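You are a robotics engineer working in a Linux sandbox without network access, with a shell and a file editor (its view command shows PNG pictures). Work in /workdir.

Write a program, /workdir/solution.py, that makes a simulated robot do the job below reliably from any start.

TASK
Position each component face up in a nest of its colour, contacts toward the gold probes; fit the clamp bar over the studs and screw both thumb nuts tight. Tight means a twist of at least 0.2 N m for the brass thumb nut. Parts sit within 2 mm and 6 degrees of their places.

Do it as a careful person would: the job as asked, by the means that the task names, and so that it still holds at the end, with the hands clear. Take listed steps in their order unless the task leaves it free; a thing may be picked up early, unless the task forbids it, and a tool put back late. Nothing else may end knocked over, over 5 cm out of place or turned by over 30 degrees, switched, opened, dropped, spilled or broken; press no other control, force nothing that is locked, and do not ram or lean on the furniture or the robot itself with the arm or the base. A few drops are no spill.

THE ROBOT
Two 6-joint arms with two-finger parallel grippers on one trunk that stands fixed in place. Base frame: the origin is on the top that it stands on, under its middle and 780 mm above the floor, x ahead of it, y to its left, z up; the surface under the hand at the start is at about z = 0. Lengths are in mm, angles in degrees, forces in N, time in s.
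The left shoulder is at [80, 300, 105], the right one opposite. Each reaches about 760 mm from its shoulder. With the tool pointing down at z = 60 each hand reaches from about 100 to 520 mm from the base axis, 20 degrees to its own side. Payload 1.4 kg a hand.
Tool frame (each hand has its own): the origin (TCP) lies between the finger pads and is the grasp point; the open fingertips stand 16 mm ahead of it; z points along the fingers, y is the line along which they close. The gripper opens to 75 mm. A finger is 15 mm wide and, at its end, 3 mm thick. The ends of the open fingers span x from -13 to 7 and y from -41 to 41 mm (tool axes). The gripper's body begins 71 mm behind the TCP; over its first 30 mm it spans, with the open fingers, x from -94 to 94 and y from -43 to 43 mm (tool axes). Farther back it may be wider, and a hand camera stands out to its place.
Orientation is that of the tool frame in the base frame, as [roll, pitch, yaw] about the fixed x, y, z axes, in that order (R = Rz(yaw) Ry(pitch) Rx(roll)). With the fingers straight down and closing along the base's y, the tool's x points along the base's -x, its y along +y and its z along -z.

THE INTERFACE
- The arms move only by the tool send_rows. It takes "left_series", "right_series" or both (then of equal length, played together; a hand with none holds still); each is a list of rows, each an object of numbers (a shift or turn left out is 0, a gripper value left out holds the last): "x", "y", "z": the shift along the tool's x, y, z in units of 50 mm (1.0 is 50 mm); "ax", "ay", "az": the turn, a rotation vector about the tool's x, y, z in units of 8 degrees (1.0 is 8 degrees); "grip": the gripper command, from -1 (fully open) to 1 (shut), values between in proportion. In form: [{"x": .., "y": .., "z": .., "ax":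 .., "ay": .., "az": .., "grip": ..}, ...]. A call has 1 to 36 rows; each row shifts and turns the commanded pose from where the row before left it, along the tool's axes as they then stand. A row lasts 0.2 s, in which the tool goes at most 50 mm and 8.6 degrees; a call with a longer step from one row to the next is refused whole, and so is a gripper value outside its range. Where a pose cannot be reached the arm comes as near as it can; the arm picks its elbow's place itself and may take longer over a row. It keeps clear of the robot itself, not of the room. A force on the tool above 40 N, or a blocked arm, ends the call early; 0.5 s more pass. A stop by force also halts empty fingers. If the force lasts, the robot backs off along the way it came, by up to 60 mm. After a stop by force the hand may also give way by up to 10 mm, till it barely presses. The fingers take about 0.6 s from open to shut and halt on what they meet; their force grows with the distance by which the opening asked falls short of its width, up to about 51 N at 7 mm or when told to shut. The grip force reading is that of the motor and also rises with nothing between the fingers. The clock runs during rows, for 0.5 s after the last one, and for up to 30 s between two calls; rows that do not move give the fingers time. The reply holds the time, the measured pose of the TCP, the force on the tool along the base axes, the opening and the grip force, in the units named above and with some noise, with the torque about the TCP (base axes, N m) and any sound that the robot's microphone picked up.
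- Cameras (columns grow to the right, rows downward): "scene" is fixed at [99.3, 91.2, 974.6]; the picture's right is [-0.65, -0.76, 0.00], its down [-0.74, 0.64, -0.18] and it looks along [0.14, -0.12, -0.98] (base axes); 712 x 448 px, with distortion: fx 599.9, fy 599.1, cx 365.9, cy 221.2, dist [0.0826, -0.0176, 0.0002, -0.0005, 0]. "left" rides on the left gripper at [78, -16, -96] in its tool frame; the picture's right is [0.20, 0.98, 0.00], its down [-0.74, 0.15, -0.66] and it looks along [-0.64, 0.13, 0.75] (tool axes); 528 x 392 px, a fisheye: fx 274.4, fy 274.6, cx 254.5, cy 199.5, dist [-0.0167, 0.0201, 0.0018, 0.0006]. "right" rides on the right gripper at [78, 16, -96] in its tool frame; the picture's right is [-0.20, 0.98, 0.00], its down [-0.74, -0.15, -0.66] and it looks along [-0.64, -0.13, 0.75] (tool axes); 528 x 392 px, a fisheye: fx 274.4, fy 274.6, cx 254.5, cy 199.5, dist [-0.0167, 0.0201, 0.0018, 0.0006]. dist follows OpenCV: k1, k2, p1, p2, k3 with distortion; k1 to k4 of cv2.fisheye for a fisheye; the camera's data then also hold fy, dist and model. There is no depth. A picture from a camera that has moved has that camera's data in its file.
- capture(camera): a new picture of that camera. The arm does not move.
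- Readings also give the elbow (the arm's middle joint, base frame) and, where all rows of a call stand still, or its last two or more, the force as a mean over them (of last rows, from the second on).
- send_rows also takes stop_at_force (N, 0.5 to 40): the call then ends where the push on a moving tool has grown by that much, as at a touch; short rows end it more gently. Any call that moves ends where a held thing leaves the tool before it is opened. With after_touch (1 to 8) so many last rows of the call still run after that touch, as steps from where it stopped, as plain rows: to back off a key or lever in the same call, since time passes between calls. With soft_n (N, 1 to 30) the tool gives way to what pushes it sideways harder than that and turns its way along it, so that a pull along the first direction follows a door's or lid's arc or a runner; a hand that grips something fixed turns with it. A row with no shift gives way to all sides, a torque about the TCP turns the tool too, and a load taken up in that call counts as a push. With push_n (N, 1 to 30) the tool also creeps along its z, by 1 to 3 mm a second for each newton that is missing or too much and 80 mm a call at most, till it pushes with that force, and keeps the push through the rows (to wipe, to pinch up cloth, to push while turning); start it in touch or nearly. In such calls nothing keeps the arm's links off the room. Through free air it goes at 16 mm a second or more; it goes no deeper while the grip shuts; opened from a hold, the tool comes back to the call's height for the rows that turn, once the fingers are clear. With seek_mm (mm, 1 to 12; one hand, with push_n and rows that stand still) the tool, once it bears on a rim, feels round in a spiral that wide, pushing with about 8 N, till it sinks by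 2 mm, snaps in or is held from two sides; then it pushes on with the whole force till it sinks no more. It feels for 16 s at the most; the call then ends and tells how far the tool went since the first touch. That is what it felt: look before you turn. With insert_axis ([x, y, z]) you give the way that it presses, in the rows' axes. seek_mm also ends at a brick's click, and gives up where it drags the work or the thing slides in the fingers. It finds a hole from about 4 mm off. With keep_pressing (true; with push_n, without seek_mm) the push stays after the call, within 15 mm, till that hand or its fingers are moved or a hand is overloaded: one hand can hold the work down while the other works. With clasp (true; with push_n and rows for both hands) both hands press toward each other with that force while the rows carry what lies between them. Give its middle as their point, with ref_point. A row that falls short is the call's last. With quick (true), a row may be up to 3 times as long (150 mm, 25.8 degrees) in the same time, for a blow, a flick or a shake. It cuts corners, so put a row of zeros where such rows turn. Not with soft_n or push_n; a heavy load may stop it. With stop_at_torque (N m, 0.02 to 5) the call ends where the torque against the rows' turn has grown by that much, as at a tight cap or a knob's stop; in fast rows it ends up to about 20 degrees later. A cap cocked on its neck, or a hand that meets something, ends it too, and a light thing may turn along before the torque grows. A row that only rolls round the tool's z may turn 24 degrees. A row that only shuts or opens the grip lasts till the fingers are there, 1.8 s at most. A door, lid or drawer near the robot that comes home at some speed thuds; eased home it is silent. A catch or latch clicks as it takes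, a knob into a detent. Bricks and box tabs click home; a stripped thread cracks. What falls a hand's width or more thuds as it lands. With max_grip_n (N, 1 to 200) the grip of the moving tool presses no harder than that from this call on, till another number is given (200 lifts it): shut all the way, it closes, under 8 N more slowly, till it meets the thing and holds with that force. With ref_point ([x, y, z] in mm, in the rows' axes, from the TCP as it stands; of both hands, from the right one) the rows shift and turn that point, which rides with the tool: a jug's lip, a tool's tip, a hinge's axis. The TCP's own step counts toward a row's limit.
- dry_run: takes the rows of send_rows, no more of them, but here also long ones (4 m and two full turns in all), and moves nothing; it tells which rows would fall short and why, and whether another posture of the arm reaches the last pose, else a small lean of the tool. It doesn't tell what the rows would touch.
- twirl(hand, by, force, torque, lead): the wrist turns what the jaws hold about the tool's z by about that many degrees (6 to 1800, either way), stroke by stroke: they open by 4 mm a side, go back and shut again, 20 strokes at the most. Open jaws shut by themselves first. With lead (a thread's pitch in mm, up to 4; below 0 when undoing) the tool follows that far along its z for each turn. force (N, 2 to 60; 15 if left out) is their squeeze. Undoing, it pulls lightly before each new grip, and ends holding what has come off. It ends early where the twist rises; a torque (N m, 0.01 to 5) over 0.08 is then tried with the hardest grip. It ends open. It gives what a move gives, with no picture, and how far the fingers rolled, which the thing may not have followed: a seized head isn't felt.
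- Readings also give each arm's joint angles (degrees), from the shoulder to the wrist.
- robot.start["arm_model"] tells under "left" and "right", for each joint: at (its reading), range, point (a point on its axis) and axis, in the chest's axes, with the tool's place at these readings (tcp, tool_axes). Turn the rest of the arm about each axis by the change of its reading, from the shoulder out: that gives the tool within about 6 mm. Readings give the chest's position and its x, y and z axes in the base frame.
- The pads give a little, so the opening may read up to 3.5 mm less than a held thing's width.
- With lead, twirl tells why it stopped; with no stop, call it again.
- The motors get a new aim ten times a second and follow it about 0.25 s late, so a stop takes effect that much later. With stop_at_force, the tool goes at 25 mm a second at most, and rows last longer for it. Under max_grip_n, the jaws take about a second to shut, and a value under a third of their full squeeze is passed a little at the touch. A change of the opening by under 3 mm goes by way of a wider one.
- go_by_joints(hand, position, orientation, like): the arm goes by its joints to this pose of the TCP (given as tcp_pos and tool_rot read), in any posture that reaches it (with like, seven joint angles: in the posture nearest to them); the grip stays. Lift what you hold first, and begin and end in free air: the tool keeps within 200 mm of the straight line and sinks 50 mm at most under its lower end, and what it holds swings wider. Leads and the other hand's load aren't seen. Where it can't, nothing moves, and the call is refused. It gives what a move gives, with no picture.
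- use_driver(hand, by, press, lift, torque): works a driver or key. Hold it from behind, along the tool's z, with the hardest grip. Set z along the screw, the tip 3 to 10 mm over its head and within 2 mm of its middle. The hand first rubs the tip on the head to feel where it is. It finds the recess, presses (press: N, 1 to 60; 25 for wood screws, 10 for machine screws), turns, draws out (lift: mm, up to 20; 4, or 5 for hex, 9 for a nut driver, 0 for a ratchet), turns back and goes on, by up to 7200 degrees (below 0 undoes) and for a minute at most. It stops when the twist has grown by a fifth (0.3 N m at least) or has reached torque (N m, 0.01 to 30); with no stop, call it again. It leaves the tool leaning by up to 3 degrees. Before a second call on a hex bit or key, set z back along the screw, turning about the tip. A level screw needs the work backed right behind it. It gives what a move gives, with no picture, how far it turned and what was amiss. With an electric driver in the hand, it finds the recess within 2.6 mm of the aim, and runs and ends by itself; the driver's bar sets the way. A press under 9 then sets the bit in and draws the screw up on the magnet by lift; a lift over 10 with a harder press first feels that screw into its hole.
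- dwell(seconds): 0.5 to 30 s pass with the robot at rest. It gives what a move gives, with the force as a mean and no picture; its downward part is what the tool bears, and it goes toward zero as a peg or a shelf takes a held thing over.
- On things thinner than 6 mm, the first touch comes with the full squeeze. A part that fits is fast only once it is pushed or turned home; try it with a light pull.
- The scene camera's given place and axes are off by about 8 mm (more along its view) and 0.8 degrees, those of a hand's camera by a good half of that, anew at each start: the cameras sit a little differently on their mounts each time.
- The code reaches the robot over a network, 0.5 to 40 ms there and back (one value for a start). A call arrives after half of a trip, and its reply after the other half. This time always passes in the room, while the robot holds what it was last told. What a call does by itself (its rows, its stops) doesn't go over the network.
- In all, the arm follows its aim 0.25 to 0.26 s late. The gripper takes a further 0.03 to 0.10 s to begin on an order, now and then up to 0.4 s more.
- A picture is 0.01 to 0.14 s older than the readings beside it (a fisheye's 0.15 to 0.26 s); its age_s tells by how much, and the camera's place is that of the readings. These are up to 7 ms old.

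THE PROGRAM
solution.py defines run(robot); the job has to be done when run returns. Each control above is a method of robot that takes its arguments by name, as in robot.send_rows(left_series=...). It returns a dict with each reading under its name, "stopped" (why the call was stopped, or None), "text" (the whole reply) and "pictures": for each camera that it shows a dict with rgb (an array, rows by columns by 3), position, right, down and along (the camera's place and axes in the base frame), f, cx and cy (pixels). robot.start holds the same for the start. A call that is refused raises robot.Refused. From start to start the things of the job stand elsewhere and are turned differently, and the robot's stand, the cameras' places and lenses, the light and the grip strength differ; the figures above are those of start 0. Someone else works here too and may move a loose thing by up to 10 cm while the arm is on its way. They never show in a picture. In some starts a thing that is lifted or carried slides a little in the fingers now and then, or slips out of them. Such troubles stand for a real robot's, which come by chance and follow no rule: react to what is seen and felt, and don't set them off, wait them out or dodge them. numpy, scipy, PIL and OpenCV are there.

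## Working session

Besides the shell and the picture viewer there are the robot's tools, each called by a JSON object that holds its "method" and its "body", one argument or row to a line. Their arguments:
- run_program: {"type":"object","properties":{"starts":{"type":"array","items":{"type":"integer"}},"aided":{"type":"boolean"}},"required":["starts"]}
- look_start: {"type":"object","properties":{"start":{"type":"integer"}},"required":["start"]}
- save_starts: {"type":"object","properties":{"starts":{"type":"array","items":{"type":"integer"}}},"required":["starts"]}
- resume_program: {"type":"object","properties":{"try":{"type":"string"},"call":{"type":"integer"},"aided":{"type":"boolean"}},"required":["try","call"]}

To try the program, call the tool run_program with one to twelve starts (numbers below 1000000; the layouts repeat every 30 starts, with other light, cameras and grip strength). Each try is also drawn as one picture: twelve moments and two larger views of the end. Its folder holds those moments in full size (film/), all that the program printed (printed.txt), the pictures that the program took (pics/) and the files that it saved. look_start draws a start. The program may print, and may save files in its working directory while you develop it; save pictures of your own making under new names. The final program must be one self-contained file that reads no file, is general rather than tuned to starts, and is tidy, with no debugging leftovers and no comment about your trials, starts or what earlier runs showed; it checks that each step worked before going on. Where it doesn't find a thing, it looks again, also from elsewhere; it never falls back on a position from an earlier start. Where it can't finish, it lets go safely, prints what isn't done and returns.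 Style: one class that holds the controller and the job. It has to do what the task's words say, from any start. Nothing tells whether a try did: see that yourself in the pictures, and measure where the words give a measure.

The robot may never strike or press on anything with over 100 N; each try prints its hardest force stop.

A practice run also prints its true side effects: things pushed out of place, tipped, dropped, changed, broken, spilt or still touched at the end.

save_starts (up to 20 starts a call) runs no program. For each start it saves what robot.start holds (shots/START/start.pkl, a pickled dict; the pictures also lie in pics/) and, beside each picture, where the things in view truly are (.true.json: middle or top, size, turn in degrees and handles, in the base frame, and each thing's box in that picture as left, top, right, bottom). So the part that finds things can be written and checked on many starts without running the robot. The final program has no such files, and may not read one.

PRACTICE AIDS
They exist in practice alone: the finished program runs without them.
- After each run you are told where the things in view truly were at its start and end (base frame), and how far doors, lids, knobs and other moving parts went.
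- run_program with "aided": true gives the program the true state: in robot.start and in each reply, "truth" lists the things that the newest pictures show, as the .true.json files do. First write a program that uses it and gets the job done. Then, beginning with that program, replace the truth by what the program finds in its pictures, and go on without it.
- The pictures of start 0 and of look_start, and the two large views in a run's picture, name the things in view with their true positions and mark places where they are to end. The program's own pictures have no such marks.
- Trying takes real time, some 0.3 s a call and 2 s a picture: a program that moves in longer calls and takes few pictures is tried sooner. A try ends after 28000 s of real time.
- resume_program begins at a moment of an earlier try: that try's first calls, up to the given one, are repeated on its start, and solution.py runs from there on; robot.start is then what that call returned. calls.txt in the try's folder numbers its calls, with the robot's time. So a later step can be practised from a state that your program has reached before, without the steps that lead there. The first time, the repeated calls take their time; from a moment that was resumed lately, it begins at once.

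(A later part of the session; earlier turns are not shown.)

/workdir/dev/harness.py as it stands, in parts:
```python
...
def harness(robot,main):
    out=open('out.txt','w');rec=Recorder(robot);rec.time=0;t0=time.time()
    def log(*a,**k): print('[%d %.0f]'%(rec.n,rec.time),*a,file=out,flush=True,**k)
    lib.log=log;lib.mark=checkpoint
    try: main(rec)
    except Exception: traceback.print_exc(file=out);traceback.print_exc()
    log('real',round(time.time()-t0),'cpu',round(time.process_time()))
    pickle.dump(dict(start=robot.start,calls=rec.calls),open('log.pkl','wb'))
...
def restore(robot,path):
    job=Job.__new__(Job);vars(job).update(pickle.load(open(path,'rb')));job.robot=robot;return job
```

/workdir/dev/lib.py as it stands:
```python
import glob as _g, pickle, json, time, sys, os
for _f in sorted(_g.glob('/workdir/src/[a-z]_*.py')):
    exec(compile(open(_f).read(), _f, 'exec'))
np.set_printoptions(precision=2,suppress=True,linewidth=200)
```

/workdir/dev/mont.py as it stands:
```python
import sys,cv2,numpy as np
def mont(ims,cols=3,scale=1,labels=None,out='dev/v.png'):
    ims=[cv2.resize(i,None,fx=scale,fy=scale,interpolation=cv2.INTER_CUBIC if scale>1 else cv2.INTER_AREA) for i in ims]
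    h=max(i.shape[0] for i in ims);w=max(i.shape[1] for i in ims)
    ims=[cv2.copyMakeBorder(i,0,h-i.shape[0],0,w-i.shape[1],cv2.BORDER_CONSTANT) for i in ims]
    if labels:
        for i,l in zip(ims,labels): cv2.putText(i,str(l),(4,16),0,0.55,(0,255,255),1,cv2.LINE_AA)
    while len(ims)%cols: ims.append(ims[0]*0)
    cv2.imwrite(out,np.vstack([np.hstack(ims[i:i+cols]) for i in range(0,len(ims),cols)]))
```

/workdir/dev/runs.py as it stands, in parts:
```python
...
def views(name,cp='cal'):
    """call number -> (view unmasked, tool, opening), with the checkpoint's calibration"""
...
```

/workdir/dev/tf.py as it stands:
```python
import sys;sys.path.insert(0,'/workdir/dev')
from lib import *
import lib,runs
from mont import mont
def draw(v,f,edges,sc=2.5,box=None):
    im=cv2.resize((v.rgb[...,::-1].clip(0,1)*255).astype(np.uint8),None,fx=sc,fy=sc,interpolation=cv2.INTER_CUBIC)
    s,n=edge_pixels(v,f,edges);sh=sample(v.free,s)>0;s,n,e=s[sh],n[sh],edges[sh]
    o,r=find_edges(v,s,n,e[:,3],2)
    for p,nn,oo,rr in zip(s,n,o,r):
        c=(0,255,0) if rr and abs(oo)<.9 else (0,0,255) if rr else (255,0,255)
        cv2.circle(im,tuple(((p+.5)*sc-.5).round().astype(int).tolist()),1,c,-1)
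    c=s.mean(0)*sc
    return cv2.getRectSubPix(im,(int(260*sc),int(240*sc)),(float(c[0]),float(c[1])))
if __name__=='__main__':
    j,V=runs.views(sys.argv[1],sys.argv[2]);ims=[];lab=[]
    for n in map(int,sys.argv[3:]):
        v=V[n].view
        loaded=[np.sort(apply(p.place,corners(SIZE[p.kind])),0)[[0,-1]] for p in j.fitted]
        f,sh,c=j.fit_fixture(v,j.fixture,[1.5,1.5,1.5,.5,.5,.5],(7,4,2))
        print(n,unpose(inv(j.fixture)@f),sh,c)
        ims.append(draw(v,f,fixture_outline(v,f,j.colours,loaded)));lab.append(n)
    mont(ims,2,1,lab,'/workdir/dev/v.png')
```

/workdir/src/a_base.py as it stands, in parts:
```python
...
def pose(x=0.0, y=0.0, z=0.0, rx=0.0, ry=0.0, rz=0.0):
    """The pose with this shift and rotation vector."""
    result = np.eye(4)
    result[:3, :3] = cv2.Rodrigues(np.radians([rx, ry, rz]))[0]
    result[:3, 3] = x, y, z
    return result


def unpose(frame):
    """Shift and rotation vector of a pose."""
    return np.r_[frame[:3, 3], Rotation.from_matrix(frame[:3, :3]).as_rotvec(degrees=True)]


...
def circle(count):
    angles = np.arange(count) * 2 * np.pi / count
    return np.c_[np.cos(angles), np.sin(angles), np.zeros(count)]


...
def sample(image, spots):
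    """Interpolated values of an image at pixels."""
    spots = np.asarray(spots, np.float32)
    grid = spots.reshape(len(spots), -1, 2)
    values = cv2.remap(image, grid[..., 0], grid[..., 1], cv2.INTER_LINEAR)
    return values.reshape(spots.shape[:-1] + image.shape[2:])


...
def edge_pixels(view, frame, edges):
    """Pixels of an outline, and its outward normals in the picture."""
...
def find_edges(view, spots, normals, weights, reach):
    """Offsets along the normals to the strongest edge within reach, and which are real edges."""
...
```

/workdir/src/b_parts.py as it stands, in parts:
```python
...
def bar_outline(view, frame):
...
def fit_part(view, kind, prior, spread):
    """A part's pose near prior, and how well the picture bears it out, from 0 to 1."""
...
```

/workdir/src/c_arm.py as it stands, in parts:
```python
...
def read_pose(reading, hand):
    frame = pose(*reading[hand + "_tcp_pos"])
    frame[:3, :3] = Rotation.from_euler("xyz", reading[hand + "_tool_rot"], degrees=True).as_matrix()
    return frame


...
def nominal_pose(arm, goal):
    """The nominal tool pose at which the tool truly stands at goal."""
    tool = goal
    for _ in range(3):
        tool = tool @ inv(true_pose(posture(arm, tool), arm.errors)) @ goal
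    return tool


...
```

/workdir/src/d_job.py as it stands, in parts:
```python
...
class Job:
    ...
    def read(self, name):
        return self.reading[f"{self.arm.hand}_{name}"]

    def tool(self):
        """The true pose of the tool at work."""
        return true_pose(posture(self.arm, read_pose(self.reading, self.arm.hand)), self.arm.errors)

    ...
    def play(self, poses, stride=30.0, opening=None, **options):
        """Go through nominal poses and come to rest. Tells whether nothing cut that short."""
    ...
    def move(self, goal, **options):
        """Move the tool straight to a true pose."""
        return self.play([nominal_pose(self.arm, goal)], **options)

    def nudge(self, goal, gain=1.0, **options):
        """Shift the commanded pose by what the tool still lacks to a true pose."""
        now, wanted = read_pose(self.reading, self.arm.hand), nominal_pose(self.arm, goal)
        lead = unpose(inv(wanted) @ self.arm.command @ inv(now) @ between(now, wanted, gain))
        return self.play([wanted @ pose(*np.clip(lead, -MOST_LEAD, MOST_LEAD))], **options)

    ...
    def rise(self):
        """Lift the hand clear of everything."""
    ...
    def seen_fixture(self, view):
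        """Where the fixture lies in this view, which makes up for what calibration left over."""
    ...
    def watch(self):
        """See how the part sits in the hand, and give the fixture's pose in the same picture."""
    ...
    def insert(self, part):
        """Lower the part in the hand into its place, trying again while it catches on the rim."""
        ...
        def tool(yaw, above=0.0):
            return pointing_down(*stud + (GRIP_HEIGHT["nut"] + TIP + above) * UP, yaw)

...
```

{"method": "resume_program", "body": {
  "try": "018_start6",
  "call": 40
}}

```text
start 6: the program ran to its end; ended at 375 s after 199 calls; force stops 0; side effects: ct red1 is still touched; ct fixture is still touched; picture: runs/019_start6/film.png
truly, at the start (base frame, mm): test fixture middle [223.0, 34.0, 28.0], turned 23.0 degrees; red component middle [223.0, 159.0, 7.0], turned 107.0 degrees; blue component middle [225.0, 291.0, 7.0], turned 6.0 degrees; yellow component middle [242.0, 345.0, 7.0], turned -102.0 degrees; blue component middle [271.0, 169.0, 7.0], turned 28.0 degrees; yellow component middle [221.0, 394.0, 3.0], turned 85.0 degrees; red component middle [219.0, 204.0, 7.0], turned 91.0 degrees; clamp bar middle [390.0, 248.0, 9.0], turned -90.0 degrees; brass thumb nut middle [318.0, 322.0, 13.0], turned 176.0 degrees; brass thumb nut middle [341.0, 145.0, 11.0], turned 97.0 degrees; finished component middle [401.0, -308.0, 27.0], turned -89.0 degrees; finished component middle [401.0, -275.0, 27.0], turned -90.0 degrees; finished component middle [358.0, -275.0, 27.0], turned -89.0 degrees; finished component middle [444.0, -307.0, 27.0], turned -89.0 degrees; finished component middle [444.0, -274.0, 27.0], turned -90.0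 degrees; finished component middle [358.0, -341.0, 27.0], turned -88.0 degrees
truly, at the end (base frame, mm): test fixture middle [223.0, 34.0, 28.0], turned 23.0 degrees; red component middle [223.0, 159.0, 7.0], turned 107.0 degrees; blue component middle [225.0, 291.0, 7.0], turned 6.0 degrees; yellow component middle [242.0, 345.0, 7.0], turned -102.0 degrees; blue component middle [271.0, 169.0, 7.0], turned 28.0 degrees; yellow component middle [221.0, 394.0, 3.0], turned 85.0 degrees; red component middle [253.0, 72.0, 30.0], turned 23.0 degrees; clamp bar middle [390.0, 248.0, 9.0], turned -90.0 degrees; brass thumb nut middle [318.0, 322.0, 13.0], turned 176.0 degrees; brass thumb nut middle [341.0, 145.0, 11.0], turned 97.0 degrees; hex key middle [225.0, -540.0, 3.0], turned -75.0 degrees; parts mat middle [300.0, 248.0, 2.0], turned -90.0 degrees; batch card middle [235.0, -135.0, 0.0], turned -87.0 degrees; raw component middle [468.0, 85.0, 7.0], turned -89.0 degrees; raw component middle [468.0, 33.0, 7.0], turned -83.0 degrees; raw component middle [468.0, 137.0, 7.0], turned -83.0 degrees
```

```bash
cd /workdir && grep " T \|hand" runs/019_start6/out.txt | cut -c1-150
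```

```text
[5 51]    in hand [-0.96 -0.12 -1.09 -0.02  1.79 -0.16] [ 0.08  0.09 -0.05  0.    0.    0.01] 0.965 23.2
[7 52]    in hand [-0.22 -0.09 -0.07  0.08  0.56 -0.28] [-0.05 -0.1  -0.    0.    0.   -0.08] 0.972 23.2
[14 66] T light -3 0 [-3.09  0.15  5.72] [-3.03  0.23  2.23] [-2.95  0.01  2.34] [-2.67 -1.32  2.16] 4.8
[15 66]    in hand [-0.9  -0.12 -1.02  0.04  1.26 -0.02] [-0.03  0.07 -0.05  0.    0.    0.05] 0.969 23.2
[22 80] T light -2 0 [-2.42  0.05  6.67] [-3.99 -0.19  2.26] [-3.75 -0.23  2.27] [-2.01 -1.27  2.31] 4.7
[23 80]    in hand [-0.66 -0.14 -0.64 -0.14  1.15 -0.19] [-0.02 -0.01 -0.03 -0.    0.   -0.06] 0.975 23.2
[30 93] T light 2 0 [1.49 0.09 6.19] [0.16 0.12 0.59] [ 0.05  0.54 -0.09] [ 0.04 -0.08 -0.28] 2.7
[31 93]    in hand [ 0.09  0.01  0.26 -0.07  0.09 -0.07] [-0.03 -0.03  0.02 -0.    0.   -0.05] 0.974 23.2
[38 106] T light 3 0 [ 2.4  -0.03  6.21] [3.15 0.17 1.85] [3.15 0.42 1.75] [3.48 1.74 1.67] 4.6
[39 106]    in hand [-0.3  -0.08 -0.33  0.1   0.45  0.02] [-0.02 -0.03 -0.01  0.    0.    0.03] 0.966 23.2
[46 120] T light 0 2 [-0.45  1.63  5.88] [-1.41  2.03  2.46] [-1.08  1.35  2.59] [-1.35  1.68  2.6 ] 4.2
[47 120]    in hand [ 0.18  0.03  0.27  0.07 -0.05 -0.11] [ 0.02 -0.02  0.01  0.    0.   -0.03] 0.974 23.2
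[54 134] T light -2 -2 [-1.25 -2.04  4.68] [-1.97 -2.34  2.07] [-2.09 -1.91  2.05] [-0.15 -0.44 -0.08] 5.6
[55 134]    in hand [ 0.26  0.1   0.46 -0.03 -0.16 -0.02] [-0.04  0.02  0.02 -0.   -0.   -0.04] 0.977 23.2
[62 147] T light 2.5 1.5 [2.15 1.12 5.54] [2.07 1.39 1.85] [2.24 1.88 1.68] [3.25 2.95 1.69] 3.2
[63 147]    in hand [-0.41 -0.11 -0.42 -0.02  0.82 -0.15] [ 0.01 -0.04 -0.02 -0.    0.   -0.05] 0.972 23.2
[70 160] T light 0 0 [ 0.45 -0.14  5.2 ] [-0.87 -0.05  2.18] [-1.03 -1.19  2.1 ] [-0.58 -1.76  1.83] 3.8
[71 160]    in hand [-0.3   0.02 -0.21 -0.05  0.73  0.02] [-0.02  0.08 -0.01  0.    0.    0.05] 0.975 23.2
[78 174] T mid -3 0 [-3.44  0.71  4.94] [-3.33  0.73  2.26] [-3.27  0.7   2.37] [-4.05 -0.95  2.17] 4.0
[79 174]    in hand [-0.61 -0.14 -0.68  0.11  0.94  0.08] [-0.01 -0.03 -0.03  0.    0.    0.07] 0.973 23.2
[86 187] T mid -2 0 [-3.03  0.74  6.41] [-3.75  0.24  2.21] [-3.84  0.15  2.33] [-3.83  0.34  2.34] 3.6
[87 187]    in hand [ 0.61  0.04  0.83 -0.07 -0.47 -0.37] [ 0.01 -0.05  0.01 -0.    0.   -0.13] 0.97 23.2
[94 200] T mid 2 0 [1.59 0.15 6.28] [0.13 0.09 1.17] [-0.37  1.07  0.17] [-0.33  0.11 -0.32] 3.2
[95 200]    in hand [ 0.3   0.12  0.5  -0.07 -0.28  0.08] [-0.05  0.05  0.02 -0.   -0.    0.02] 0.975 23.2
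[102 214] T mid 3 0 [ 2.41 -0.61  6.11] [ 1.53 -0.59  2.  ] [ 1.55 -0.62  1.93] [2.19 1.11 1.74] 3.1
[103 214]    in hand [ 0.72  0.06  0.91  0.01 -0.9  -0.19] [-0.01 -0.07  0.01 -0.   -0.   -0.05] 0.968 23.2
[110 227] T mid 0 2 [-1.18  1.75  6.98] [-0.63  1.82  2.5 ] [-0.69  1.82  2.41] [-0.59  1.34  2.52] 4.0
[111 227]    in hand [ 0.74  0.13  0.9  -0.04 -0.7  -0.2 ] [ 0.06 -0.02  0.01 -0.   -0.   -0.11] 0.968 23.2
[118 241] T mid -2 -2 [-2.68 -1.73  6.27] [-3.17 -1.57  2.27] [-3.03 -2.03  2.19] [-2.91 -2.1   2.19] 4.5
[119 241]    in hand [-0.57 -0.   -0.52 -0.03  1.15  0.18] [-0.01  0.13 -0.02  0.    0.    0.14] 0.974 23.2
[126 254] T mid 2.5 1.5 [2.02 1.5  6.12] [-0.55  1.56  0.5 ] [-0.3   0.86  0.02] [-0.2   0.46 -0.07] 2.2
[127 254]    in hand [ 0.37  0.04  0.53  0.02 -0.39  0.18] [-0.02 -0.05  0.02  0.   -0.    0.06] 0.974 23.2
[134 268] T mid 0 0 [-0.57  0.1   6.  ] [-0.04  0.17  0.43] [-0.1   0.06 -0.05] [ 0.08 -0.39 -0.04] 2.6
[135 268]    in hand [ 0.28  0.07  0.4   0.04 -0.26  0.21] [-0.01 -0.    0.02  0.   -0.    0.08] 0.974 23.2
[142 281] T line -3 0 [-3.56  0.24  5.78] [-3.88  0.44  2.08] [-4.43 -0.55  2.29] [-5.16 -1.05  2.19] 2.4
[143 281]    in hand [-0.53 -0.12 -0.64 -0.11  0.86 -0.09] [ 0.03  0.   -0.02  0.    0.    0.01] 0.971 23.2
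[150 294] T line -2 0 [-3.07  0.22  7.17] [-3.04  0.02  2.28] [-2.92 -0.14  2.39] [-2.03 -3.34  1.53] 4.0
[151 294]    in hand [-0.56 -0.1  -0.6   0.1   1.02  0.1 ] [ 0.02  0.   -0.02  0.    0.    0.09] 0.971 23.2
[158 308] T line 2 0 [ 1.01 -0.05  7.48] [ 0.48 -0.2   1.  ] [-0.38  0.36 -0.1 ] [-0.12 -0.42 -0.38] 2.5
[159 308]    in hand [ 0.15  0.03  0.31 -0.06 -0.16 -0.12] [-0.06 -0.02  0.02 -0.   -0.   -0.08] 0.974 23.2
[166 321] T line 3 0 [ 2.49 -0.32  8.12] [ 2.84 -0.23  1.75] [ 2.73 -0.43  1.66] [3.69 1.31 1.77] 4.6
[167 321]    in hand [-0.26 -0.03 -0.31 -0.07  0.28 -0.02] [-0.01  0.03 -0.01 -0.    0.   -0.02] 0.966 23.2
[174 335] T line 0 2 [-0.08  2.29  4.7 ] [-1.02  2.85  2.19] [-0.85  2.56  2.21] [-0.83  3.07  2.41] 2.9
[175 335]    in hand [ 0.26  0.05  0.38  0.01 -0.1  -0.  ] [ 0.02 -0.    0.01 -0.    0.    0.01] 0.975 23.2
[182 348] T line -2 -2 [-1.55 -1.88  4.7 ] [-2.4  -1.67  2.2 ] [-2.46 -1.78  2.29] [-2.57 -1.29  2.09] 4.5
[183 348]    in hand [-0.47 -0.08 -0.45 -0.08  0.8  -0.02] [-0.03  0.02 -0.01 -0.    0.    0.03] 0.973 23.2
[190 361] T line 2.5 1.5 [2.9  1.82 5.94] [-0.28  1.66 -0.1 ] [-0.08  0.99 -0.1 ] [ 0.28  0.32 -0.09] 2.4
[191 361]    in hand [ 0.53  0.1   0.72 -0.   -0.68  0.03] [-0.03 -0.02  0.03 -0.   -0.   -0.03] 0.974 23.2
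[198 375] T line 0 0 [-0.37  0.04  5.53] [-0.33  0.13 -0.07] [-0.54  0.55 -0.17] [-0.3   0.01 -0.06] 3.4
[199 375]    in hand [ 0.71  0.1   0.86 -0.22 -0.92 -0.06] [ 0.01 -0.03  0.03 -0.   -0.   -0.1 ] 0.975 23.2
```

```bash
cd /workdir && cat > solution.py <<'E'
import sys
sys.path.insert(0,'/workdir/dev')
from harness import *
def main(robot):
    log=lib.log
    j=restore(robot,'/workdir/runs/018_start6/cp_s78.pkl');j.reading=robot.start
    part=j.fitted.pop();j.held=part;arm=j.arm
    arm.command=read_pose(j.reading,arm.hand);arm.in_step=False
    j.rise()
    fx=[j.fixture]
    def goal(z,x=0,y=0): return fx[0]@part.place@pose(x,y,z)@inv(part.in_hand)
    def at(): return unpose(inv(fx[0]@part.place)@j.tool()@part.in_hand)
    j.move(goal(13));j.nudge(goal(8));fx[0]=j.watch();j.nudge(goal(6));fx[0]=j.watch()
    eye=(inv(part.in_hand)@arm.mount)[:3,3];log('eye',eye)
    for name,sl in (('sight',eye/eye[2]),('vert',UP),('anti',eye/eye[2]*[-1,-1,1])):
        lead=np.zeros(3)
        def line(z,x,y): return np.array([x,y,2.5])+sl*(z-2.5)
        def cmd(p): return nominal_pose(arm,goal(p[2],p[0],p[1]))
        def peck(z,x,y):
            j.play([cmd(line(z+18,x,y)+lead+[0,3,0])],stride=20)
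            j.play([cmd(line(z+10,x,y)+lead),cmd(line(z,x,y)+lead)],stride=3)
            a=at();return a,a[:3]-line(z,x,y)
        for k in range(4):
            a,m=peck(7,.45,0);lead-=m;log('T air',name,m,a[3:])
        for x,y in ((.45,0),(-1.5,0),(-.75,0),(0,0),(1.2,0),(2,0),(2.8,0),(.45,1.5),(.45,-1.5),(.45,0)):
            a,m=peck(-2,x,y);f=j.read('ft_force')
            j.play([cmd(np.array([0,0,-4])+lead)],stride=3)
            log('T',name,x,y,a[:3],(m-sl*m[2])[:2],at()[:3],f)
        j.watch()
def run(robot): harness(robot,main)
E
```

```text
(no output)
```

{"method": "resume_program", "body": {
  "try": "018_start6",
  "call": 40
}}

```text
start 6: the program ran to its end; ended at 235 s after 124 calls; force stops 0; side effects: ct red1 is still touched; ct fixture is still touched; picture: runs/020_start6/film.png
truly, at the start (base frame, mm): test fixture middle [223.0, 34.0, 28.0], turned 23.0 degrees; red component middle [223.0, 159.0, 7.0], turned 107.0 degrees; blue component middle [225.0, 291.0, 7.0], turned 6.0 degrees; yellow component middle [242.0, 345.0, 7.0], turned -102.0 degrees; blue component middle [271.0, 169.0, 7.0], turned 28.0 degrees; yellow component middle [221.0, 394.0, 3.0], turned 85.0 degrees; red component middle [219.0, 204.0, 7.0], turned 91.0 degrees; clamp bar middle [390.0, 248.0, 9.0], turned -90.0 degrees; brass thumb nut middle [318.0, 322.0, 13.0], turned 176.0 degrees; brass thumb nut middle [341.0, 145.0, 11.0], turned 97.0 degrees; finished component middle [401.0, -308.0, 27.0], turned -89.0 degrees; finished component middle [401.0, -275.0, 27.0], turned -90.0 degrees; finished component middle [358.0, -275.0, 27.0], turned -89.0 degrees; finished component middle [444.0, -307.0, 27.0], turned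 -89.0 degrees; finished component middle [444.0, -274.0, 27.0], turned -90.0 degrees; finished component middle [358.0, -341.0, 27.0], turned -88.0 degrees
truly, at the end (base frame, mm): test fixture middle [223.0, 34.0, 28.0], turned 23.0 degrees; red component middle [223.0, 159.0, 7.0], turned 107.0 degrees; blue component middle [225.0, 291.0, 7.0], turned 6.0 degrees; yellow component middle [242.0, 345.0, 7.0], turned -102.0 degrees; blue component middle [271.0, 169.0, 7.0], turned 28.0 degrees; yellow component middle [221.0, 394.0, 3.0], turned 85.0 degrees; red component middle [253.0, 70.0, 33.0], turned 23.0 degrees; clamp bar middle [390.0, 248.0, 9.0], turned -90.0 degrees; brass thumb nut middle [318.0, 322.0, 13.0], turned 176.0 degrees; brass thumb nut middle [341.0, 145.0, 11.0], turned 97.0 degrees; hex key middle [225.0, -540.0, 3.0], turned -75.0 degrees; parts mat middle [300.0, 248.0, 2.0], turned -90.0 degrees; batch card middle [235.0, -135.0, 0.0], turned -87.0 degrees; raw component middle [468.0, 85.0, 7.0], turned -89.0 degrees; raw component middle [468.0, 33.0, 7.0], turned -83.0 degrees; raw component middle [468.0, 137.0, 7.0], turned -83.0 degrees
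```

```bash
cd /workdir && grep " T \|hand\|eye\|Error" runs/020_start6/out.txt | cut -c1-150
```

```text
[5 51]    in hand [-0.98 -0.15 -1.11  0.02  1.67 -0.07] [ 0.04  0.07 -0.05  0.    0.    0.04] 0.967 23.2
[7 52]    in hand [-0.12 -0.08  0.04  0.1   0.66 -0.33] [ 0.01 -0.1   0.    0.    0.   -0.09] 0.965 23.2
[7 52] eye [ 73.66  17.31 111.29]
[9 56] T air sight [1.09 1.54 0.45] [ 0.16 -0.34  0.07]
[11 60] T air sight [ 0.47 -0.45  0.14] [ 0.17 -0.35  0.07]
[13 64] T air sight [-0.65 -0.24 -0.08] [ 0.07 -0.25 -0.03]
[15 68] T air sight [ 0.09 -0.55  0.03] [ 0.07 -0.25 -0.03]
[18 72] T sight 0.45 0 [-0.27 -0.1   0.71] [0.47 0.17] [-0.2   0.08  0.01] [-2.0, 0.8, 0.6]
[21 77] T sight -1.5 0 [-2.32  0.3   2.28] [-0.67  0.33] [-2.21  0.3   2.26] [-2.5, 0.8, 2.5]
[24 82] T sight -0.75 0 [-1.89 -0.5   2.49] [-1.13 -0.5 ] [-1.64 -0.76  2.38] [-1.1, 1.8, 1.3]
[27 87] T sight 0 0 [-0.2  -0.43  1.01] [ 0.79 -0.2 ] [-0.23 -0.21  1.01] [-1.8, 1.3, 1.3]
[30 92] T sight 1.2 0 [-0.01 -1.17  1.3 ] [-0.42 -0.98] [-0.08 -0.81  1.1 ] [-0.9, 1.5, 0.7]
[33 96] T sight 2 0 [ 0.8  -0.98  1.31] [-0.41 -0.79] [ 0.66 -0.81  1.31] [-2.0, 2.1, 1.8]
[36 101] T sight 2.8 0 [ 0.91 -1.21  1.31] [-1.1  -1.02] [ 0.81 -0.95  1.31] [-2.4, 1.2, 1.7]
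[39 106] T sight 0.45 1.5 [-1.28  0.77  2.29] [-1.59 -0.7 ] [-0.97  0.22  2.29] [-4.2, 3.7, 3.5]
[42 111] T sight 0.45 -1.5 [-0.43 -2.97  2.2 ] [-0.68 -1.42] [-0.76 -2.44  2.  ] [-1.1, 1.1, 2.6]
[45 116] T sight 0.45 0 [-1.17 -2.15  2.39] [-1.55 -2.14] [-1.03 -2.23  2.29] [-1.5, 1.1, 1.8]
[46 116]    in hand [-0.85 -0.1  -0.91  0.01  1.27 -0.08] [-0.05  0.07 -0.05  0.    0.    0.04] 0.972 23.2
[48 119] T air vert [-2.63 -2.06  2.4 ] [ 0.19  0.04 -0.09]
[50 122] T air vert [-0.84 -0.21  0.32] [0.19 0.04 0.01]
[52 126] T air vert [ 1.14  1.05 -0.75] [ 0.28 -0.06  0.01]
[54 129] T air vert [-0.85  0.55  0.32] [0.18 0.05 0.01]
[57 133] T vert 0.45 0 [ 0.15 -0.16 -0.05] [-0.3  -0.16] [ 0.1  -0.03 -0.15] [-0.6, -0.5, 2.6]
[60 137] T vert -1.5 0 [-1.57  0.22  2.12] [-0.07  0.22] [-1.54  0.16  2.01] [0.4, -0.7, 6.3]
[63 141] T vert -0.75 0 [-1.23 -0.03  2.22] [-0.48 -0.03] [-1.24  0.23  2.11] [0.6, -1.8, 6.3]
[66 146] T vert 0 0 [ 0.05  0.1  -0.25] [0.05 0.1 ] [ 0.05  0.1  -0.25] [-1.1, 0.6, 3.2]
[69 150] T vert 1.2 0 [ 0.22  0.72 -0.26] [-0.98  0.72] [ 0.13  0.76 -0.37] [0.4, -0.6, 3.1]
[72 154] T vert 2 0 [2.47 1.01 2.07] [0.47 1.01] [2.38 1.05 1.97] [-0.2, -0.3, 3.9]
[75 159] T vert 2.8 0 [2.87 1.48 2.07] [0.07 1.48] [2.8  1.51 1.88] [1.1, -1.5, 4.8]
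[78 163] T vert 0.45 1.5 [0.41 2.83 1.75] [-0.04  1.33] [0.47 2.7  1.65] [0.4, -0.6, 5.7]
[81 167] T vert 0.45 -1.5 [ 0.    0.3  -0.16] [-0.45  1.8 ] [-0.41  1.11 -0.16] [0.5, 0.2, 3.9]
[84 172] T vert 0.45 0 [0.01 0.87 0.84] [-0.44  0.87] [-0.43  1.15  0.43] [0.9, -1.5, 3.7]
[85 172]    in hand [ 0.56  0.06  0.9   0.05 -0.53 -0.21] [-0.08 -0.06  0.03 -0.   -0.   -0.07] 0.972 23.2
[87 176] T air anti [-2.87  0.65 -1.67] [ 0.25 -0.76  0.04]
[89 179] T air anti [ 0.38 -0.39  0.07] [ 0.25 -0.76 -0.06]
[91 183] T air anti [-0.05  0.34 -0.24] [ 0.25 -0.86  0.04]
[93 187] T air anti [-0.46 -0.13 -0.94] [ 0.25 -0.86  0.04]
[96 192] T anti 0.45 0 [ 0.47 -0.34  0.89] [-1.05 -0.59] [ 0.3  -0.48  0.78] [1.1, -2.1, 1.5]
[99 196] T anti -1.5 0 [-1.43 -0.17  2.46] [ 0.05 -0.18] [-1.67 -0.18  2.25] [1.2, -1.7, 1.9]
[102 201] T anti -0.75 0 [-1.04  0.05  2.56] [-0.26  0.06] [-1.23  0.16  2.45] [1.0, -2.0, 2.3]
[105 206] T anti 0 0 [-0.5  -0.24  2.67] [-0.39 -0.22] [-0.59 -0.21  2.57] [1.6, -2.2, 4.0]
[108 211] T anti 1.2 0 [ 0.34 -0.43  1.09] [-1.79 -0.65] [ 0.11 -0.22  0.88] [1.0, -1.2, 1.7]
[111 216] T anti 2 0 [ 1.51 -0.27  1.9 ] [-0.88 -0.36] [ 1.29 -0.13  1.71] [-0.1, -2.5, 3.1]
[114 221] T anti 2.8 0 [ 1.3  -0.07  2.  ] [-1.83 -0.15] [0.86 0.15 1.8 ] [0.3, -2.5, 3.9]
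[117 226] T anti 0.45 1.5 [-1.23  1.6   2.46] [-1.71  0.09] [-1.26  1.22  2.16] [-0.3, -2.7, 3.1]
[120 230] T anti 0.45 -1.5 [-1.99 -1.42  2.55] [-2.41  0.09] [-2.41 -0.36  2.24] [1.7, -1.7, 2.8]
[123 235] T anti 0.45 0 [-1.75 -0.31  2.55] [-2.17 -0.3 ] [-1.93 -0.23  2.45] [-0.1, -2.2, 2.4]
[124 235]    in hand [ 0.62  0.11  0.9  -0.13 -0.36 -0.37] [ 0.01 -0.03  0.02 -0.    0.   -0.14] 0.97 23.2
```

```bash
cd /workdir && cat > solution.py <<'E'
import sys
sys.path.insert(0,'/workdir/dev')
from harness import *
def main(robot):
    log=lib.log
    j=restore(robot,'/workdir/runs/018_start6/cp_s78.pkl');j.reading=robot.start
    part=j.fitted.pop();j.held=part;arm=j.arm
    arm.command=read_pose(j.reading,arm.hand);arm.in_step=False
    j.rise()
    fx=[j.fixture]
    def goal(z,x=0,y=0): return fx[0]@part.place@pose(x,y,z)@inv(part.in_hand)
    def at(): return unpose(inv(fx[0]@part.place)@j.tool()@part.in_hand)[:3]
    j.move(goal(13));j.nudge(goal(8));fx[0]=j.watch();j.nudge(goal(6));fx[0]=j.watch()
    for name in ('twist','tap','both'):
        for x,y in ((-2.5,0),(-1.3,0),(2,0),(3,0),(0.4,2.3),(-1.5,-1.5),(2.5,1.5),(0.4,0)):
            j.move(goal(13,x,y));j.nudge(goal(8,x,y));j.nudge(goal(5,x,y))
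            j.nudge(goal(-2.2,x,y),stride=4);out=[at()];f=j.read('ft_force')[2]
            centre=arm.command@part.in_hand
            for side in (-1,1):
                way=[]
                for k in range(6):
                    rz=4*(-1)**k*(name!='tap');up=5*(k%2==0)*(name!='twist')
                    way+=[centre@pose(side*(2+k*.5),0,up,rz=rz)@inv(part.in_hand)]*2
                j.play(way+[centre@inv(part.in_hand)]);out.append(at())
            log('T',name,x,y,*out,f)
            j.watch()
def run(robot): harness(robot,main)
E
```

```text
(no output)
```

{"method": "resume_program", "body": {
  "try": "018_start6",
  "call": 40
}}

```text
start 6: the program ran to its end; ended at 321 s after 175 calls; force stops 0; side effects: ct red1 is still touched; ct fixture is still touched; picture: runs/021_start6/film.png
truly, at the start (base frame, mm): test fixture middle [223.0, 34.0, 28.0], turned 23.0 degrees; red component middle [223.0, 159.0, 7.0], turned 107.0 degrees; blue component middle [225.0, 291.0, 7.0], turned 6.0 degrees; yellow component middle [242.0, 345.0, 7.0], turned -102.0 degrees; blue component middle [271.0, 169.0, 7.0], turned 28.0 degrees; yellow component middle [221.0, 394.0, 3.0], turned 85.0 degrees; red component middle [219.0, 204.0, 7.0], turned 91.0 degrees; clamp bar middle [390.0, 248.0, 9.0], turned -90.0 degrees; brass thumb nut middle [318.0, 322.0, 13.0], turned 176.0 degrees; brass thumb nut middle [341.0, 145.0, 11.0], turned 97.0 degrees; finished component middle [401.0, -308.0, 27.0], turned -89.0 degrees; finished component middle [401.0, -275.0, 27.0], turned -90.0 degrees; finished component middle [358.0, -275.0, 27.0], turned -89.0 degrees; finished component middle [444.0, -307.0, 27.0], turned -89.0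 degrees; finished component middle [444.0, -274.0, 27.0], turned -90.0 degrees; finished component middle [358.0, -341.0, 27.0], turned -88.0 degrees
truly, at the end (base frame, mm): test fixture middle [223.0, 34.0, 28.0], turned 23.0 degrees; red component middle [223.0, 159.0, 7.0], turned 107.0 degrees; blue component middle [225.0, 291.0, 7.0], turned 6.0 degrees; yellow component middle [242.0, 345.0, 7.0], turned -102.0 degrees; blue component middle [271.0, 169.0, 7.0], turned 28.0 degrees; yellow component middle [221.0, 394.0, 3.0], turned 85.0 degrees; red component middle [252.0, 71.0, 30.0], turned 23.0 degrees; clamp bar middle [390.0, 248.0, 9.0], turned -90.0 degrees; brass thumb nut middle [318.0, 322.0, 13.0], turned 176.0 degrees; brass thumb nut middle [341.0, 145.0, 11.0], turned 97.0 degrees; hex key middle [225.0, -540.0, 3.0], turned -75.0 degrees; parts mat middle [300.0, 248.0, 2.0], turned -90.0 degrees; batch card middle [235.0, -135.0, 0.0], turned -87.0 degrees; raw component middle [468.0, 85.0, 7.0], turned -89.0 degrees; raw component middle [468.0, 33.0, 7.0], turned -83.0 degrees; raw component middle [468.0, 137.0, 7.0], turned -83.0 degrees
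```

```bash
cd /workdir && grep " T \|hand\|eye\|Error" runs/021_start6/out.txt | cut -c1-120
```

```text
[5 51]    in hand [-0.99 -0.15 -1.11  0.02  1.69 -0.08] [ 0.04  0.07 -0.05  0.    0.    0.04] 0.967 23.2
[7 52]    in hand [ 0.12 -0.04  0.35  0.05  0.41 -0.34] [ 0.01 -0.11  0.01 -0.    0.   -0.11] 0.967 23.2
[13 64] T twist -2.5 0 [-2.92  0.47  2.38] [-3.13 -0.41  2.39] [-3.05 -0.26  2.08] 4.9
[14 64]    in hand [ 0.04  0.04  0.15  0.04  0.1  -0.23] [-0.02 -0.    0.01 -0.    0.   -0.08] 0.97 23.2
[20 75] T twist -1.3 0 [-2.41 -0.35  2.38] [-1.53 -0.06  2.53] [ 0.08  0.29 -0.16] 2.4
[21 75]    in hand [ 0.26  0.13  0.48 -0.04 -0.43 -0.04] [-0.11  0.05  0.02 -0.   -0.   -0.03] 0.973 23.2
[27 86] T twist 2 0 [ 0.09 -0.43  0.53] [ 0.77 -0.26 -0.43] [ 0.89  0.11 -0.56] 1.0
[28 86]    in hand [-0.47  0.07  0.15 -0.12  0.23  0.03] [-0.51  0.07  0.01 -0.    0.   -0.01] 0.97 23.2
[34 98] T twist 3 0 [ 2.09 -0.43  2.28] [ 2.01 -0.84  2.19] [ 4.47 -1.45  2.42] 4.0
[35 98]    in hand [-0.83 -0.1  -0.83 -0.19  1.72  0.18] [ 0.05  0.1  -0.02  0.    0.    0.08] 0.972 23.2
[41 109] T twist 0.4 2.3 [-0.37  2.61  1.53] [ 0.11  1.63 -0.73] [ 0.29  1.53 -0.65] 1.9
[42 109]    in hand [ 0.42 -0.01  0.89 -0.07 -0.23 -0.17] [-0.15 -0.12  0.03 -0.    0.   -0.09] 0.969 23.2
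[48 120] T twist -1.5 -1.5 [-1.52 -0.92  2.25] [-2.06 -1.59  1.95] [-0.31 -2.39  2.07] 4.0
[49 120]    in hand [-0.91 -0.15 -1.03  0.03  1.48  0.06] [ 0.03  0.07 -0.03  0.    0.    0.07] 0.97 23.2
[55 131] T twist 2.5 1.5 [2.61 1.81 2.47] [ 0.44  1.27 -0.34] [ 0.34  1.54 -0.17] 2.2
[56 131]    in hand [ 0.75  0.    1.    0.05 -0.96 -0.2 ] [-0.06 -0.12  0.02 -0.   -0.   -0.04] 0.968 23.2
[62 142] T twist 0.4 0 [-0.3  -0.13 -0.65] [-0.09  0.2  -0.74] [ 0.15  0.09 -0.65] 3.0
[63 142]    in hand [0.05 0.08 0.27 0.06 0.31 0.12] [-0.04  0.03  0.01  0.    0.    0.07] 0.97 23.2
[69 153] T tap -2.5 0 [-1.96 -0.22  2.05] [-3.68 -0.58  2.12] [-3.42 -0.84  2.02] 4.4
[70 153]    in hand [-0.96 -0.11 -0.93 -0.01  1.96 -0.05] [ 0.04  0.1  -0.02  0.    0.    0.05] 0.967 23.2
[76 164] T tap -1.3 0 [-1.5   0.56  2.22] [-2.93  0.04  2.2 ] [-0.78  0.1   2.22] 4.9
[77 164]    in hand [-0.31 -0.11 -0.11  0.04  0.99 -0.06] [-0.02 -0.08  0.    0.    0.    0.01] 0.965 23.2
[83 176] T tap 2 0 [ 0.59 -0.64  1.45] [-0.36 -0.12  1.04] [ 0.65  0.15 -0.25] 0.5
[84 176]    in hand [ 0.06  0.04  0.32  0.02  0.42 -0.09] [-0.02 -0.01  0.01 -0.    0.   -0.03] 0.971 23.2
[90 187] T tap 3 0 [2.94 0.32 2.01] [-0.05 -0.2  -0.14] [ 0.6  -0.21 -0.44] 3.9
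[91 187]    in hand [ 0.15  0.09  0.38 -0.02  0.08  0.02] [-0.05  0.02  0.01 -0.    0.   -0.  ] 0.972 23.2
[97 198] T tap 0.4 2.3 [-0.05  2.7   2.18] [-0.41  1.17 -0.3 ] [-0.07  1.72 -0.41] 3.6
[98 198]    in hand [ 0.62  0.12  0.93 -0.   -0.33 -0.  ] [-0.   -0.02  0.02 -0.    0.    0.01] 0.968 23.2
[104 209] T tap -1.5 -1.5 [-1.57 -1.24  2.38] [-3.48 -1.61  2.44] [-1.81 -1.48  2.16] 3.6
[105 209]    in hand [-0.97 -0.11 -1.05 -0.01  1.74  0.14] [ 0.04  0.09 -0.03  0.    0.    0.1 ] 0.97 23.2
[111 220] T tap 2.5 1.5 [2.24 2.09 2.49] [ 0.08  1.2  -0.13] [ 0.25  1.26 -0.03] 2.5
[112 220]    in hand [ 0.97  0.09  1.4   0.02 -0.8  -0.11] [-0.04 -0.1   0.03 -0.    0.   -0.02] 0.967 23.2
[118 232] T tap 0.4 0 [-0.05  0.02 -0.5 ] [-0.32 -0.15 -0.5 ] [ 0.24  0.22 -0.51] 2.7
[119 232]    in hand [-0.01  0.03  0.01 -0.07  0.14 -0.03] [ 0.01  0.03  0.   -0.    0.   -0.02] 0.972 23.2
[125 243] T both -2.5 0 [-2.45  0.29  2.36] [-2.67  1.68  2.36] [-0.3   0.76 -0.4 ] 5.1
[126 243]    in hand [ 0.52  0.05  0.77  0.08 -0.29 -0.28] [-0.   -0.06  0.02 -0.    0.   -0.09] 0.971 23.2
[132 254] T both -1.3 0 [-0.8  -0.04  0.91] [-0.1   0.5  -0.26] [-0.08  0.78 -0.48] 2.2
[133 254]    in hand [ 0.71  0.18  0.98  0.05 -0.62 -0.18] [-0.02  0.06  0.01 -0.   -0.   -0.04] 0.969 23.2
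[139 265] T both 2 0 [ 1.27 -0.98  1.54] [ 0.45 -0.07 -0.15] [ 0.57 -0.02 -0.26] 2.3
[140 265]    in hand [-0.18 -0.05 -0.06 -0.02  0.42 -0.14] [-0.05 -0.05  0.   -0.    0.   -0.05] 0.971 23.2
[146 276] T both 3 0 [ 1.83 -0.26  2.44] [ 0.64  0.09 -0.35] [ 0.87  0.13 -0.38] 3.3
[147 276]    in hand [ 0.18  0.11  0.33 -0.09  0.14  0.03] [ 0.02  0.06  0.01 -0.    0.    0.  ] 0.97 23.2
[153 287] T both 0.4 2.3 [0.11 2.38 2.34] [-2.8   1.83  2.49] [0.2  0.77 0.14] 3.0
[154 287]    in hand [ 0.64  0.04  0.91  0.11 -0.37 -0.12] [ 0.02 -0.1   0.03 -0.    0.   -0.02] 0.972 23.2
[160 298] T both -1.5 -1.5 [-2.43 -1.76  2.43] [-4.54 -1.41  2.3 ] [-0.22  0.54 -0.44] 3.3
[161 298]    in hand [ 0.38  0.1   0.53  0.1  -0.35 -0.03] [-0.01  0.    0.01  0.   -0.   -0.01] 0.97 23.2
[167 309] T both 2.5 1.5 [0.68 0.28 1.58] [-2.19 -1.59  2.27] [2.96 1.16 2.44] -0.1
[168 309]    in hand [-0.34  0.04 -0.29 -0.05  0.8   0.04] [ 0.02  0.1  -0.   -0.    0.    0.03] 0.968 23.2
[174 320] T both 0.4 0 [ 0.19  0.04 -0.52] [ 0.31  0.37 -0.51] [ 0.36  0.71 -0.33] 1.9
[175 320]    in hand [ 0.75  0.07  1.01 -0.01 -0.67 -0.28] [-0.01 -0.07  0.02 -0.   -0.   -0.09] 0.969 23.2
```

```bash
cd /workdir && cat > dev/t1.py <<'E'
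import sys;sys.path.insert(0,'/workdir/dev')
from lib import *
import runs,glob,re
from harness import restore
# for every seated component: in-hand depth implied by the seat versus by each picture
for r in ('018_start3','018_start4','018_start6'):
    cps=sorted(int(re.findall(r's(\d+).pkl',f)[0]) for f in glob.glob(f'/workdir/runs/{r}/cp_s*.pkl'))
    j,V=runs.views(r,'s%d'%cps[-1])
    for c in cps[1:7]:
        k=restore(None,f'/workdir/runs/{r}/cp_s{c}.pkl');part=k.fitted[-1];j.fitted=k.fitted[:-1];j.held=part
        ns=[];n=c-1
        while n not in V or V[n].width<24:
            if n in V: ns.append(n)
            n-=1
        out=[];e=V[ns[0]];j.arm=e.arm;j.reading=e.reading
        fx=j.seen_fixture(e.view);seat=(inv(fx@part.place)@e.tool@part.in_hand)[2,3]
        for n in ns[::-1][-4:]:
            e=V[n];ex=e.tool@part.in_hand;ex[:3,:3]=e.tool[:3,:3]@part.in_hand[:3,:3].round()
            a=unpose(inv(ex)@fit_part(e.view,'component',ex,[3,.5,3,.5,6,.5])[0])
            b=unpose(inv(ex)@fit_part(e.view,'component',ex,[3,.5,3,.02,.02,.5])[0])
            out.append([a[2]+seat,a[4],b[2]+seat])
        print(r[-1],part.colour[0],e.arm.hand[0],int(part.in_hand[0,0].round()),*np.array(out).T)
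E
python3 dev/t1.py
```

```text
3 r l -1 [1.22 0.03 0.29 0.26] [-0.52 -0.75 -0.76 -0.85] [1.88 0.3  0.6  0.75]
3 b l 1 [0.21 0.74 0.62 1.9 ] [ 1.2   0.64  0.82 -0.65] [0.2  0.91 0.75 1.6 ]
3 b l -1 [1.21 1.22 1.11 1.18] [0.23 0.58 0.2  0.68] [1.04 0.95 0.95 0.99]
3 y l 1 [-0.12 -0.01  0.17 -0.11] [2.11 2.62 2.48 1.86] [0.94 1.45 1.57 1.01]
3 y l -1 [1.85 1.87 1.93 1.75] [ 0.9  -0.38 -0.74 -0.48] [1.62 2.02 2.14 1.9 ]
3 r l 1 [-0.58  0.15  0.13  1.31] [2.83 2.64 2.26 0.76] [0.32 0.96 0.93 1.61]
4 r r -1 [1.93 1.55 2.78 2.83] [-1.54  6.57 -0.62  0.17] [2.66 3.61 3.09 2.85]
4 y r 1 [1.64 0.87 0.99 1.78] [3.19 3.77 3.98 2.84] [3.41 2.09 2.31 3.38]
4 y r -1 [0.56 0.38 0.61 1.26] [-4.25 -0.52 -1.38  0.56] [1.17 0.79 1.26 0.55]
4 b r 1 [ 1.9  -1.72  1.13  2.19] [ 0.41  3.66  0.96 -0.63] [2.05 0.68 1.71 1.55]
4 b r -1 [-0.83  0.71  0.96  1.3 ] [-0.33  0.29  0.22  0.7 ] [-0.69  0.41  0.76  0.53]
4 r r 1 [ 0.59 -1.4  -0.68  0.81] [1.12 3.   2.51 0.77] [1.21 0.88 1.06 1.49]
6 r l 1 [ 0.27 -0.86 -0.7   1.34] [ 0.18  1.43  1.32 -0.92] [ 0.27 -0.7  -0.66  1.04]
6 b l 1 [ 0.39 -1.51 -1.26  0.34] [-1.57  0.02 -0.42 -1.86] [-0.56 -1.62 -1.51  0.01]
6 b l -1 [1.44 1.46 1.22 1.58] [-2.34 -2.29 -2.6  -1.35] [3.89 3.91 3.39 2.54]
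6 y l 1 [ 0.06 -0.16 -0.08  0.89] [ 0.54  1.1   0.99 -0.44] [ 0.07 -0.12  0.02  0.82]
6 y l -1 [-0.95 -0.98 -0.78 -0.41] [0.92 1.16 1.45 0.46] [-1.61 -1.45 -1.02 -0.53]
6 r l -1 [1.56 1.35 1.49 1.29] [-0.32 -0.59 -0.29  0.26] [1.65 1.57 1.53 1.41]
```

```bash
cd /workdir && dev/lg 018_start6 358 403 "fixture\|settle" | cut -c1-75; cat > dev/t2.py <<'E'
import sys;sys.path.insert(0,'/workdir/dev')
from tf import *
ims=[];lab=[]
for r,cp,ns in (('018_start3','s270',(255,257,267,270)),('018_start6','s403',(370,403))):
    j,V=runs.views(r,cp);bar=j.fitted[-1]
    for n in ns:
        n=min(V,key=lambda k:abs(k-n));e=V[n];v=e.view
        ex=e.tool@bar.in_hand if e.width<41 else j.seen_fixture(v)@bar.place
        f,q=fit_part(v,'bar',ex,[3,.5,3,.5,6,.5])
        ed=bar_outline(v,f)
        sc=1.6
        im=cv2.resize((v.rgb[...,::-1].clip(0,1)*255).astype(np.uint8),None,fx=sc,fy=sc,interpolation=cv2.INTER_CUBIC)
        s,nn=edge_pixels(v,f,ed);sh=sample(v.free,s)>0;o,rr=find_edges(v,s[sh],nn[sh],ed[sh][:,3],2)
        for p,oo,r_ in zip(s[sh],o,rr): cv2.circle(im,tuple(((p+.5)*sc-.5).round().astype(int).tolist()),1,(0,255,0) if r_ and abs(oo)<.9 else (0,0,255) if r_ else (255,0,255),-1)
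        ims.append(im[:500,220:640]);lab.append(n)
mont(ims,3,1.2,lab,'/workdir/dev/v.png')
E
python3 dev/t2.py
```

```text
[359 387]   pick 9.5 [384.2  245.25  -0.25   0.87  -0.41  89.15] 0.95 [ -2.
[361 388]   pick 0.0 [384.19 244.29  -0.06   0.66  -0.63  89.04] 0.89 [-2.5
[363 390]   width 39.4 56.1
[366 395]    in hand [-0.35  0.14  0.05  0.13 -1.02 -0.11] [-0.35  0.14  0.
[368 396]    in hand [-1.69 -0.1   0.42 -0.07 -0.42 -0.09] [-1.69 -0.1   0.
[369 398]     at [-1.02  1.09 29.44  0.24 -0.14  0.  ] [-0.5, -0.5, -1.4]
[370 398]    in hand [-0.99 -0.11  0.22 -0.13 -0.31 -0.12] [-0.99 -0.11  0.
[371 399]     at [ 0.43 -0.29 28.41 -0.19 -0.14 -0.08] [-0.1, -0.9, -1.1]
[372 400]     at [ 0.38  0.29 26.89 -0.07  0.36  0.02] [-1.0, 0.6, -1.4]
[373 401]     at [-0.94 -0.82 23.74 -0.58  0.17 -0.16] [3.0, -1.6, 7.7]
[373 401]   WIGGLE 2.0
[374 403]     at [-0.82 -0.82 23.85 -0.78  0.18 -0.15] [0.1, 0.8, 4.0]
[374 403]   WIGGLE 3.5
[376 405]    in hand [-1.01 -0.08  0.41 -0.04 -1.72 -0.01] [-1.01 -0.08  0.
[376 405]     at [-0.68 -1.08 24.3  -0.46 -1.26  0.04] [0.3, -0.4, 4.6]
[376 405]   RETRY insert
[378 406]    in hand [ 1.9   0.14 -0.35 -0.06  0.61  0.19] [ 1.9   0.14 -0.
[379 407]     at [ 0.51 -2.01 31.79 -0.18 -0.06 -0.13] [-1.7, 1.9, -2.2]
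[380 407]    in hand [-0.74 -0.05  0.19  0.01 -0.21 -0.07] [-0.74 -0.05  0.
[381 408]     at [-0.17 -0.93 27.56  0.19  0.06 -0.08] [-0.7, 2.3, -2.6]
[382 410]     at [ 0.14 -0.18 25.97  0.09  0.06  0.03] [1.3, -2.1, -1.5]
[383 411]     at [-0.03 -0.61 24.57 -0.1   0.07 -0.06] [1.8, -1.8, 4.5]
[383 411]   WIGGLE 2.0
[384 413]     at [-0.2  -0.39 24.48 -0.8   0.1  -0.01] [-1.6, 0.0, 3.2]
[384 413]   WIGGLE 3.5
[386 415]    in hand [-0.66 -0.06  0.35  0.04 -1.47  0.01] [-0.66 -0.06  0.
[386 415]     at [ 0.15 -0.91 24.38 -0.45 -1.17  0.07] [0.9, -1.2, 2.8]
[386 415]   RETRY insert
[388 416]    in hand [ 1.62  0.14 -0.46  0.07  0.44  0.15] [ 1.62  0.14 -0.
[389 417]     at [ 0.05  0.16 31.46  0.08 -0.11  0.05] [-1.4, 1.1, -3.0]
[390 417]    in hand [ 0.18  0.02 -0.16  0.05 -0.03 -0.01] [ 0.18  0.02 -0.
[391 418]     at [ 0.64 -2.6  29.51 -0.3  -0.03 -0.1 ] [-0.3, -0.4, -1.2]
[392 419]     at [ 0.27  0.11 24.82  0.1   0.06 -0.04] [0.6, -1.7, -0.3]
[393 421]     at [-0.5  -0.38 23.44 -0.6  -0.02  0.02] [1.5, -1.7, 3.4]
[393 421]   WIGGLE 2.0
[394 423]     at [-0.62 -0.37 23.42 -0.8   0.09  0.14] [-0.1, 0.5, 2.0]
[394 423]   WIGGLE 3.5
[396 425]    in hand [ 0.49 -0.02  0.26 -0.05 -0.71  0.06] [ 0.49 -0.02  0.
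[396 425]     at [-0.39  0.03 15.95  0.25  0.02  0.42] [1.3, -0.1, -1.8]
[397 426]     at [-0.06 -0.28  9.89 -0.05 -0.06  0.15] [1.0, -0.2, -1.8]
[397 426]     at [-0.06 -0.28  9.89 -0.05 -0.06  0.15] [1.0, -0.2, -1.8]
[398 426]    in hand [-0.38  0.01 -0.05  0.09 -0.14 -0.02] [-0.38  0.01 -0.
[398 426]     at [-0.88 -0.13 10.04 -0.03 -0.22  0.06] [1.0, -0.2, -1.8]
[399 428]     at [-0.8  -0.22  0.64 -0.02 -0.11 -0.04] [-1.0, 0.1, 1.1]
[399 428]     at [-0.8  -0.22  0.64 -0.02 -0.11 -0.04] [-1.0, 0.1, 1.1]
[400 428]    in hand [-0.57 -0.02  0.16  0.01 -0.29 -0.02] [-0.57 -0.02  0.
[400 428]     at [-1.37 -0.42  0.96  0.02 -0.4  -0.07] [-1.0, 0.1, 1.1]
[403 431]   check clamp bar [-1.65 -0.45  0.03 -0.38 -1.25 -0.08] 0.79
[403 431] CHECKPOINT s403
[403 431] FIT thumb nut
[403 431]   scene guesses [([581.0, -99.0], 0.04), ([648.0, 201.0], 0.55), 
```

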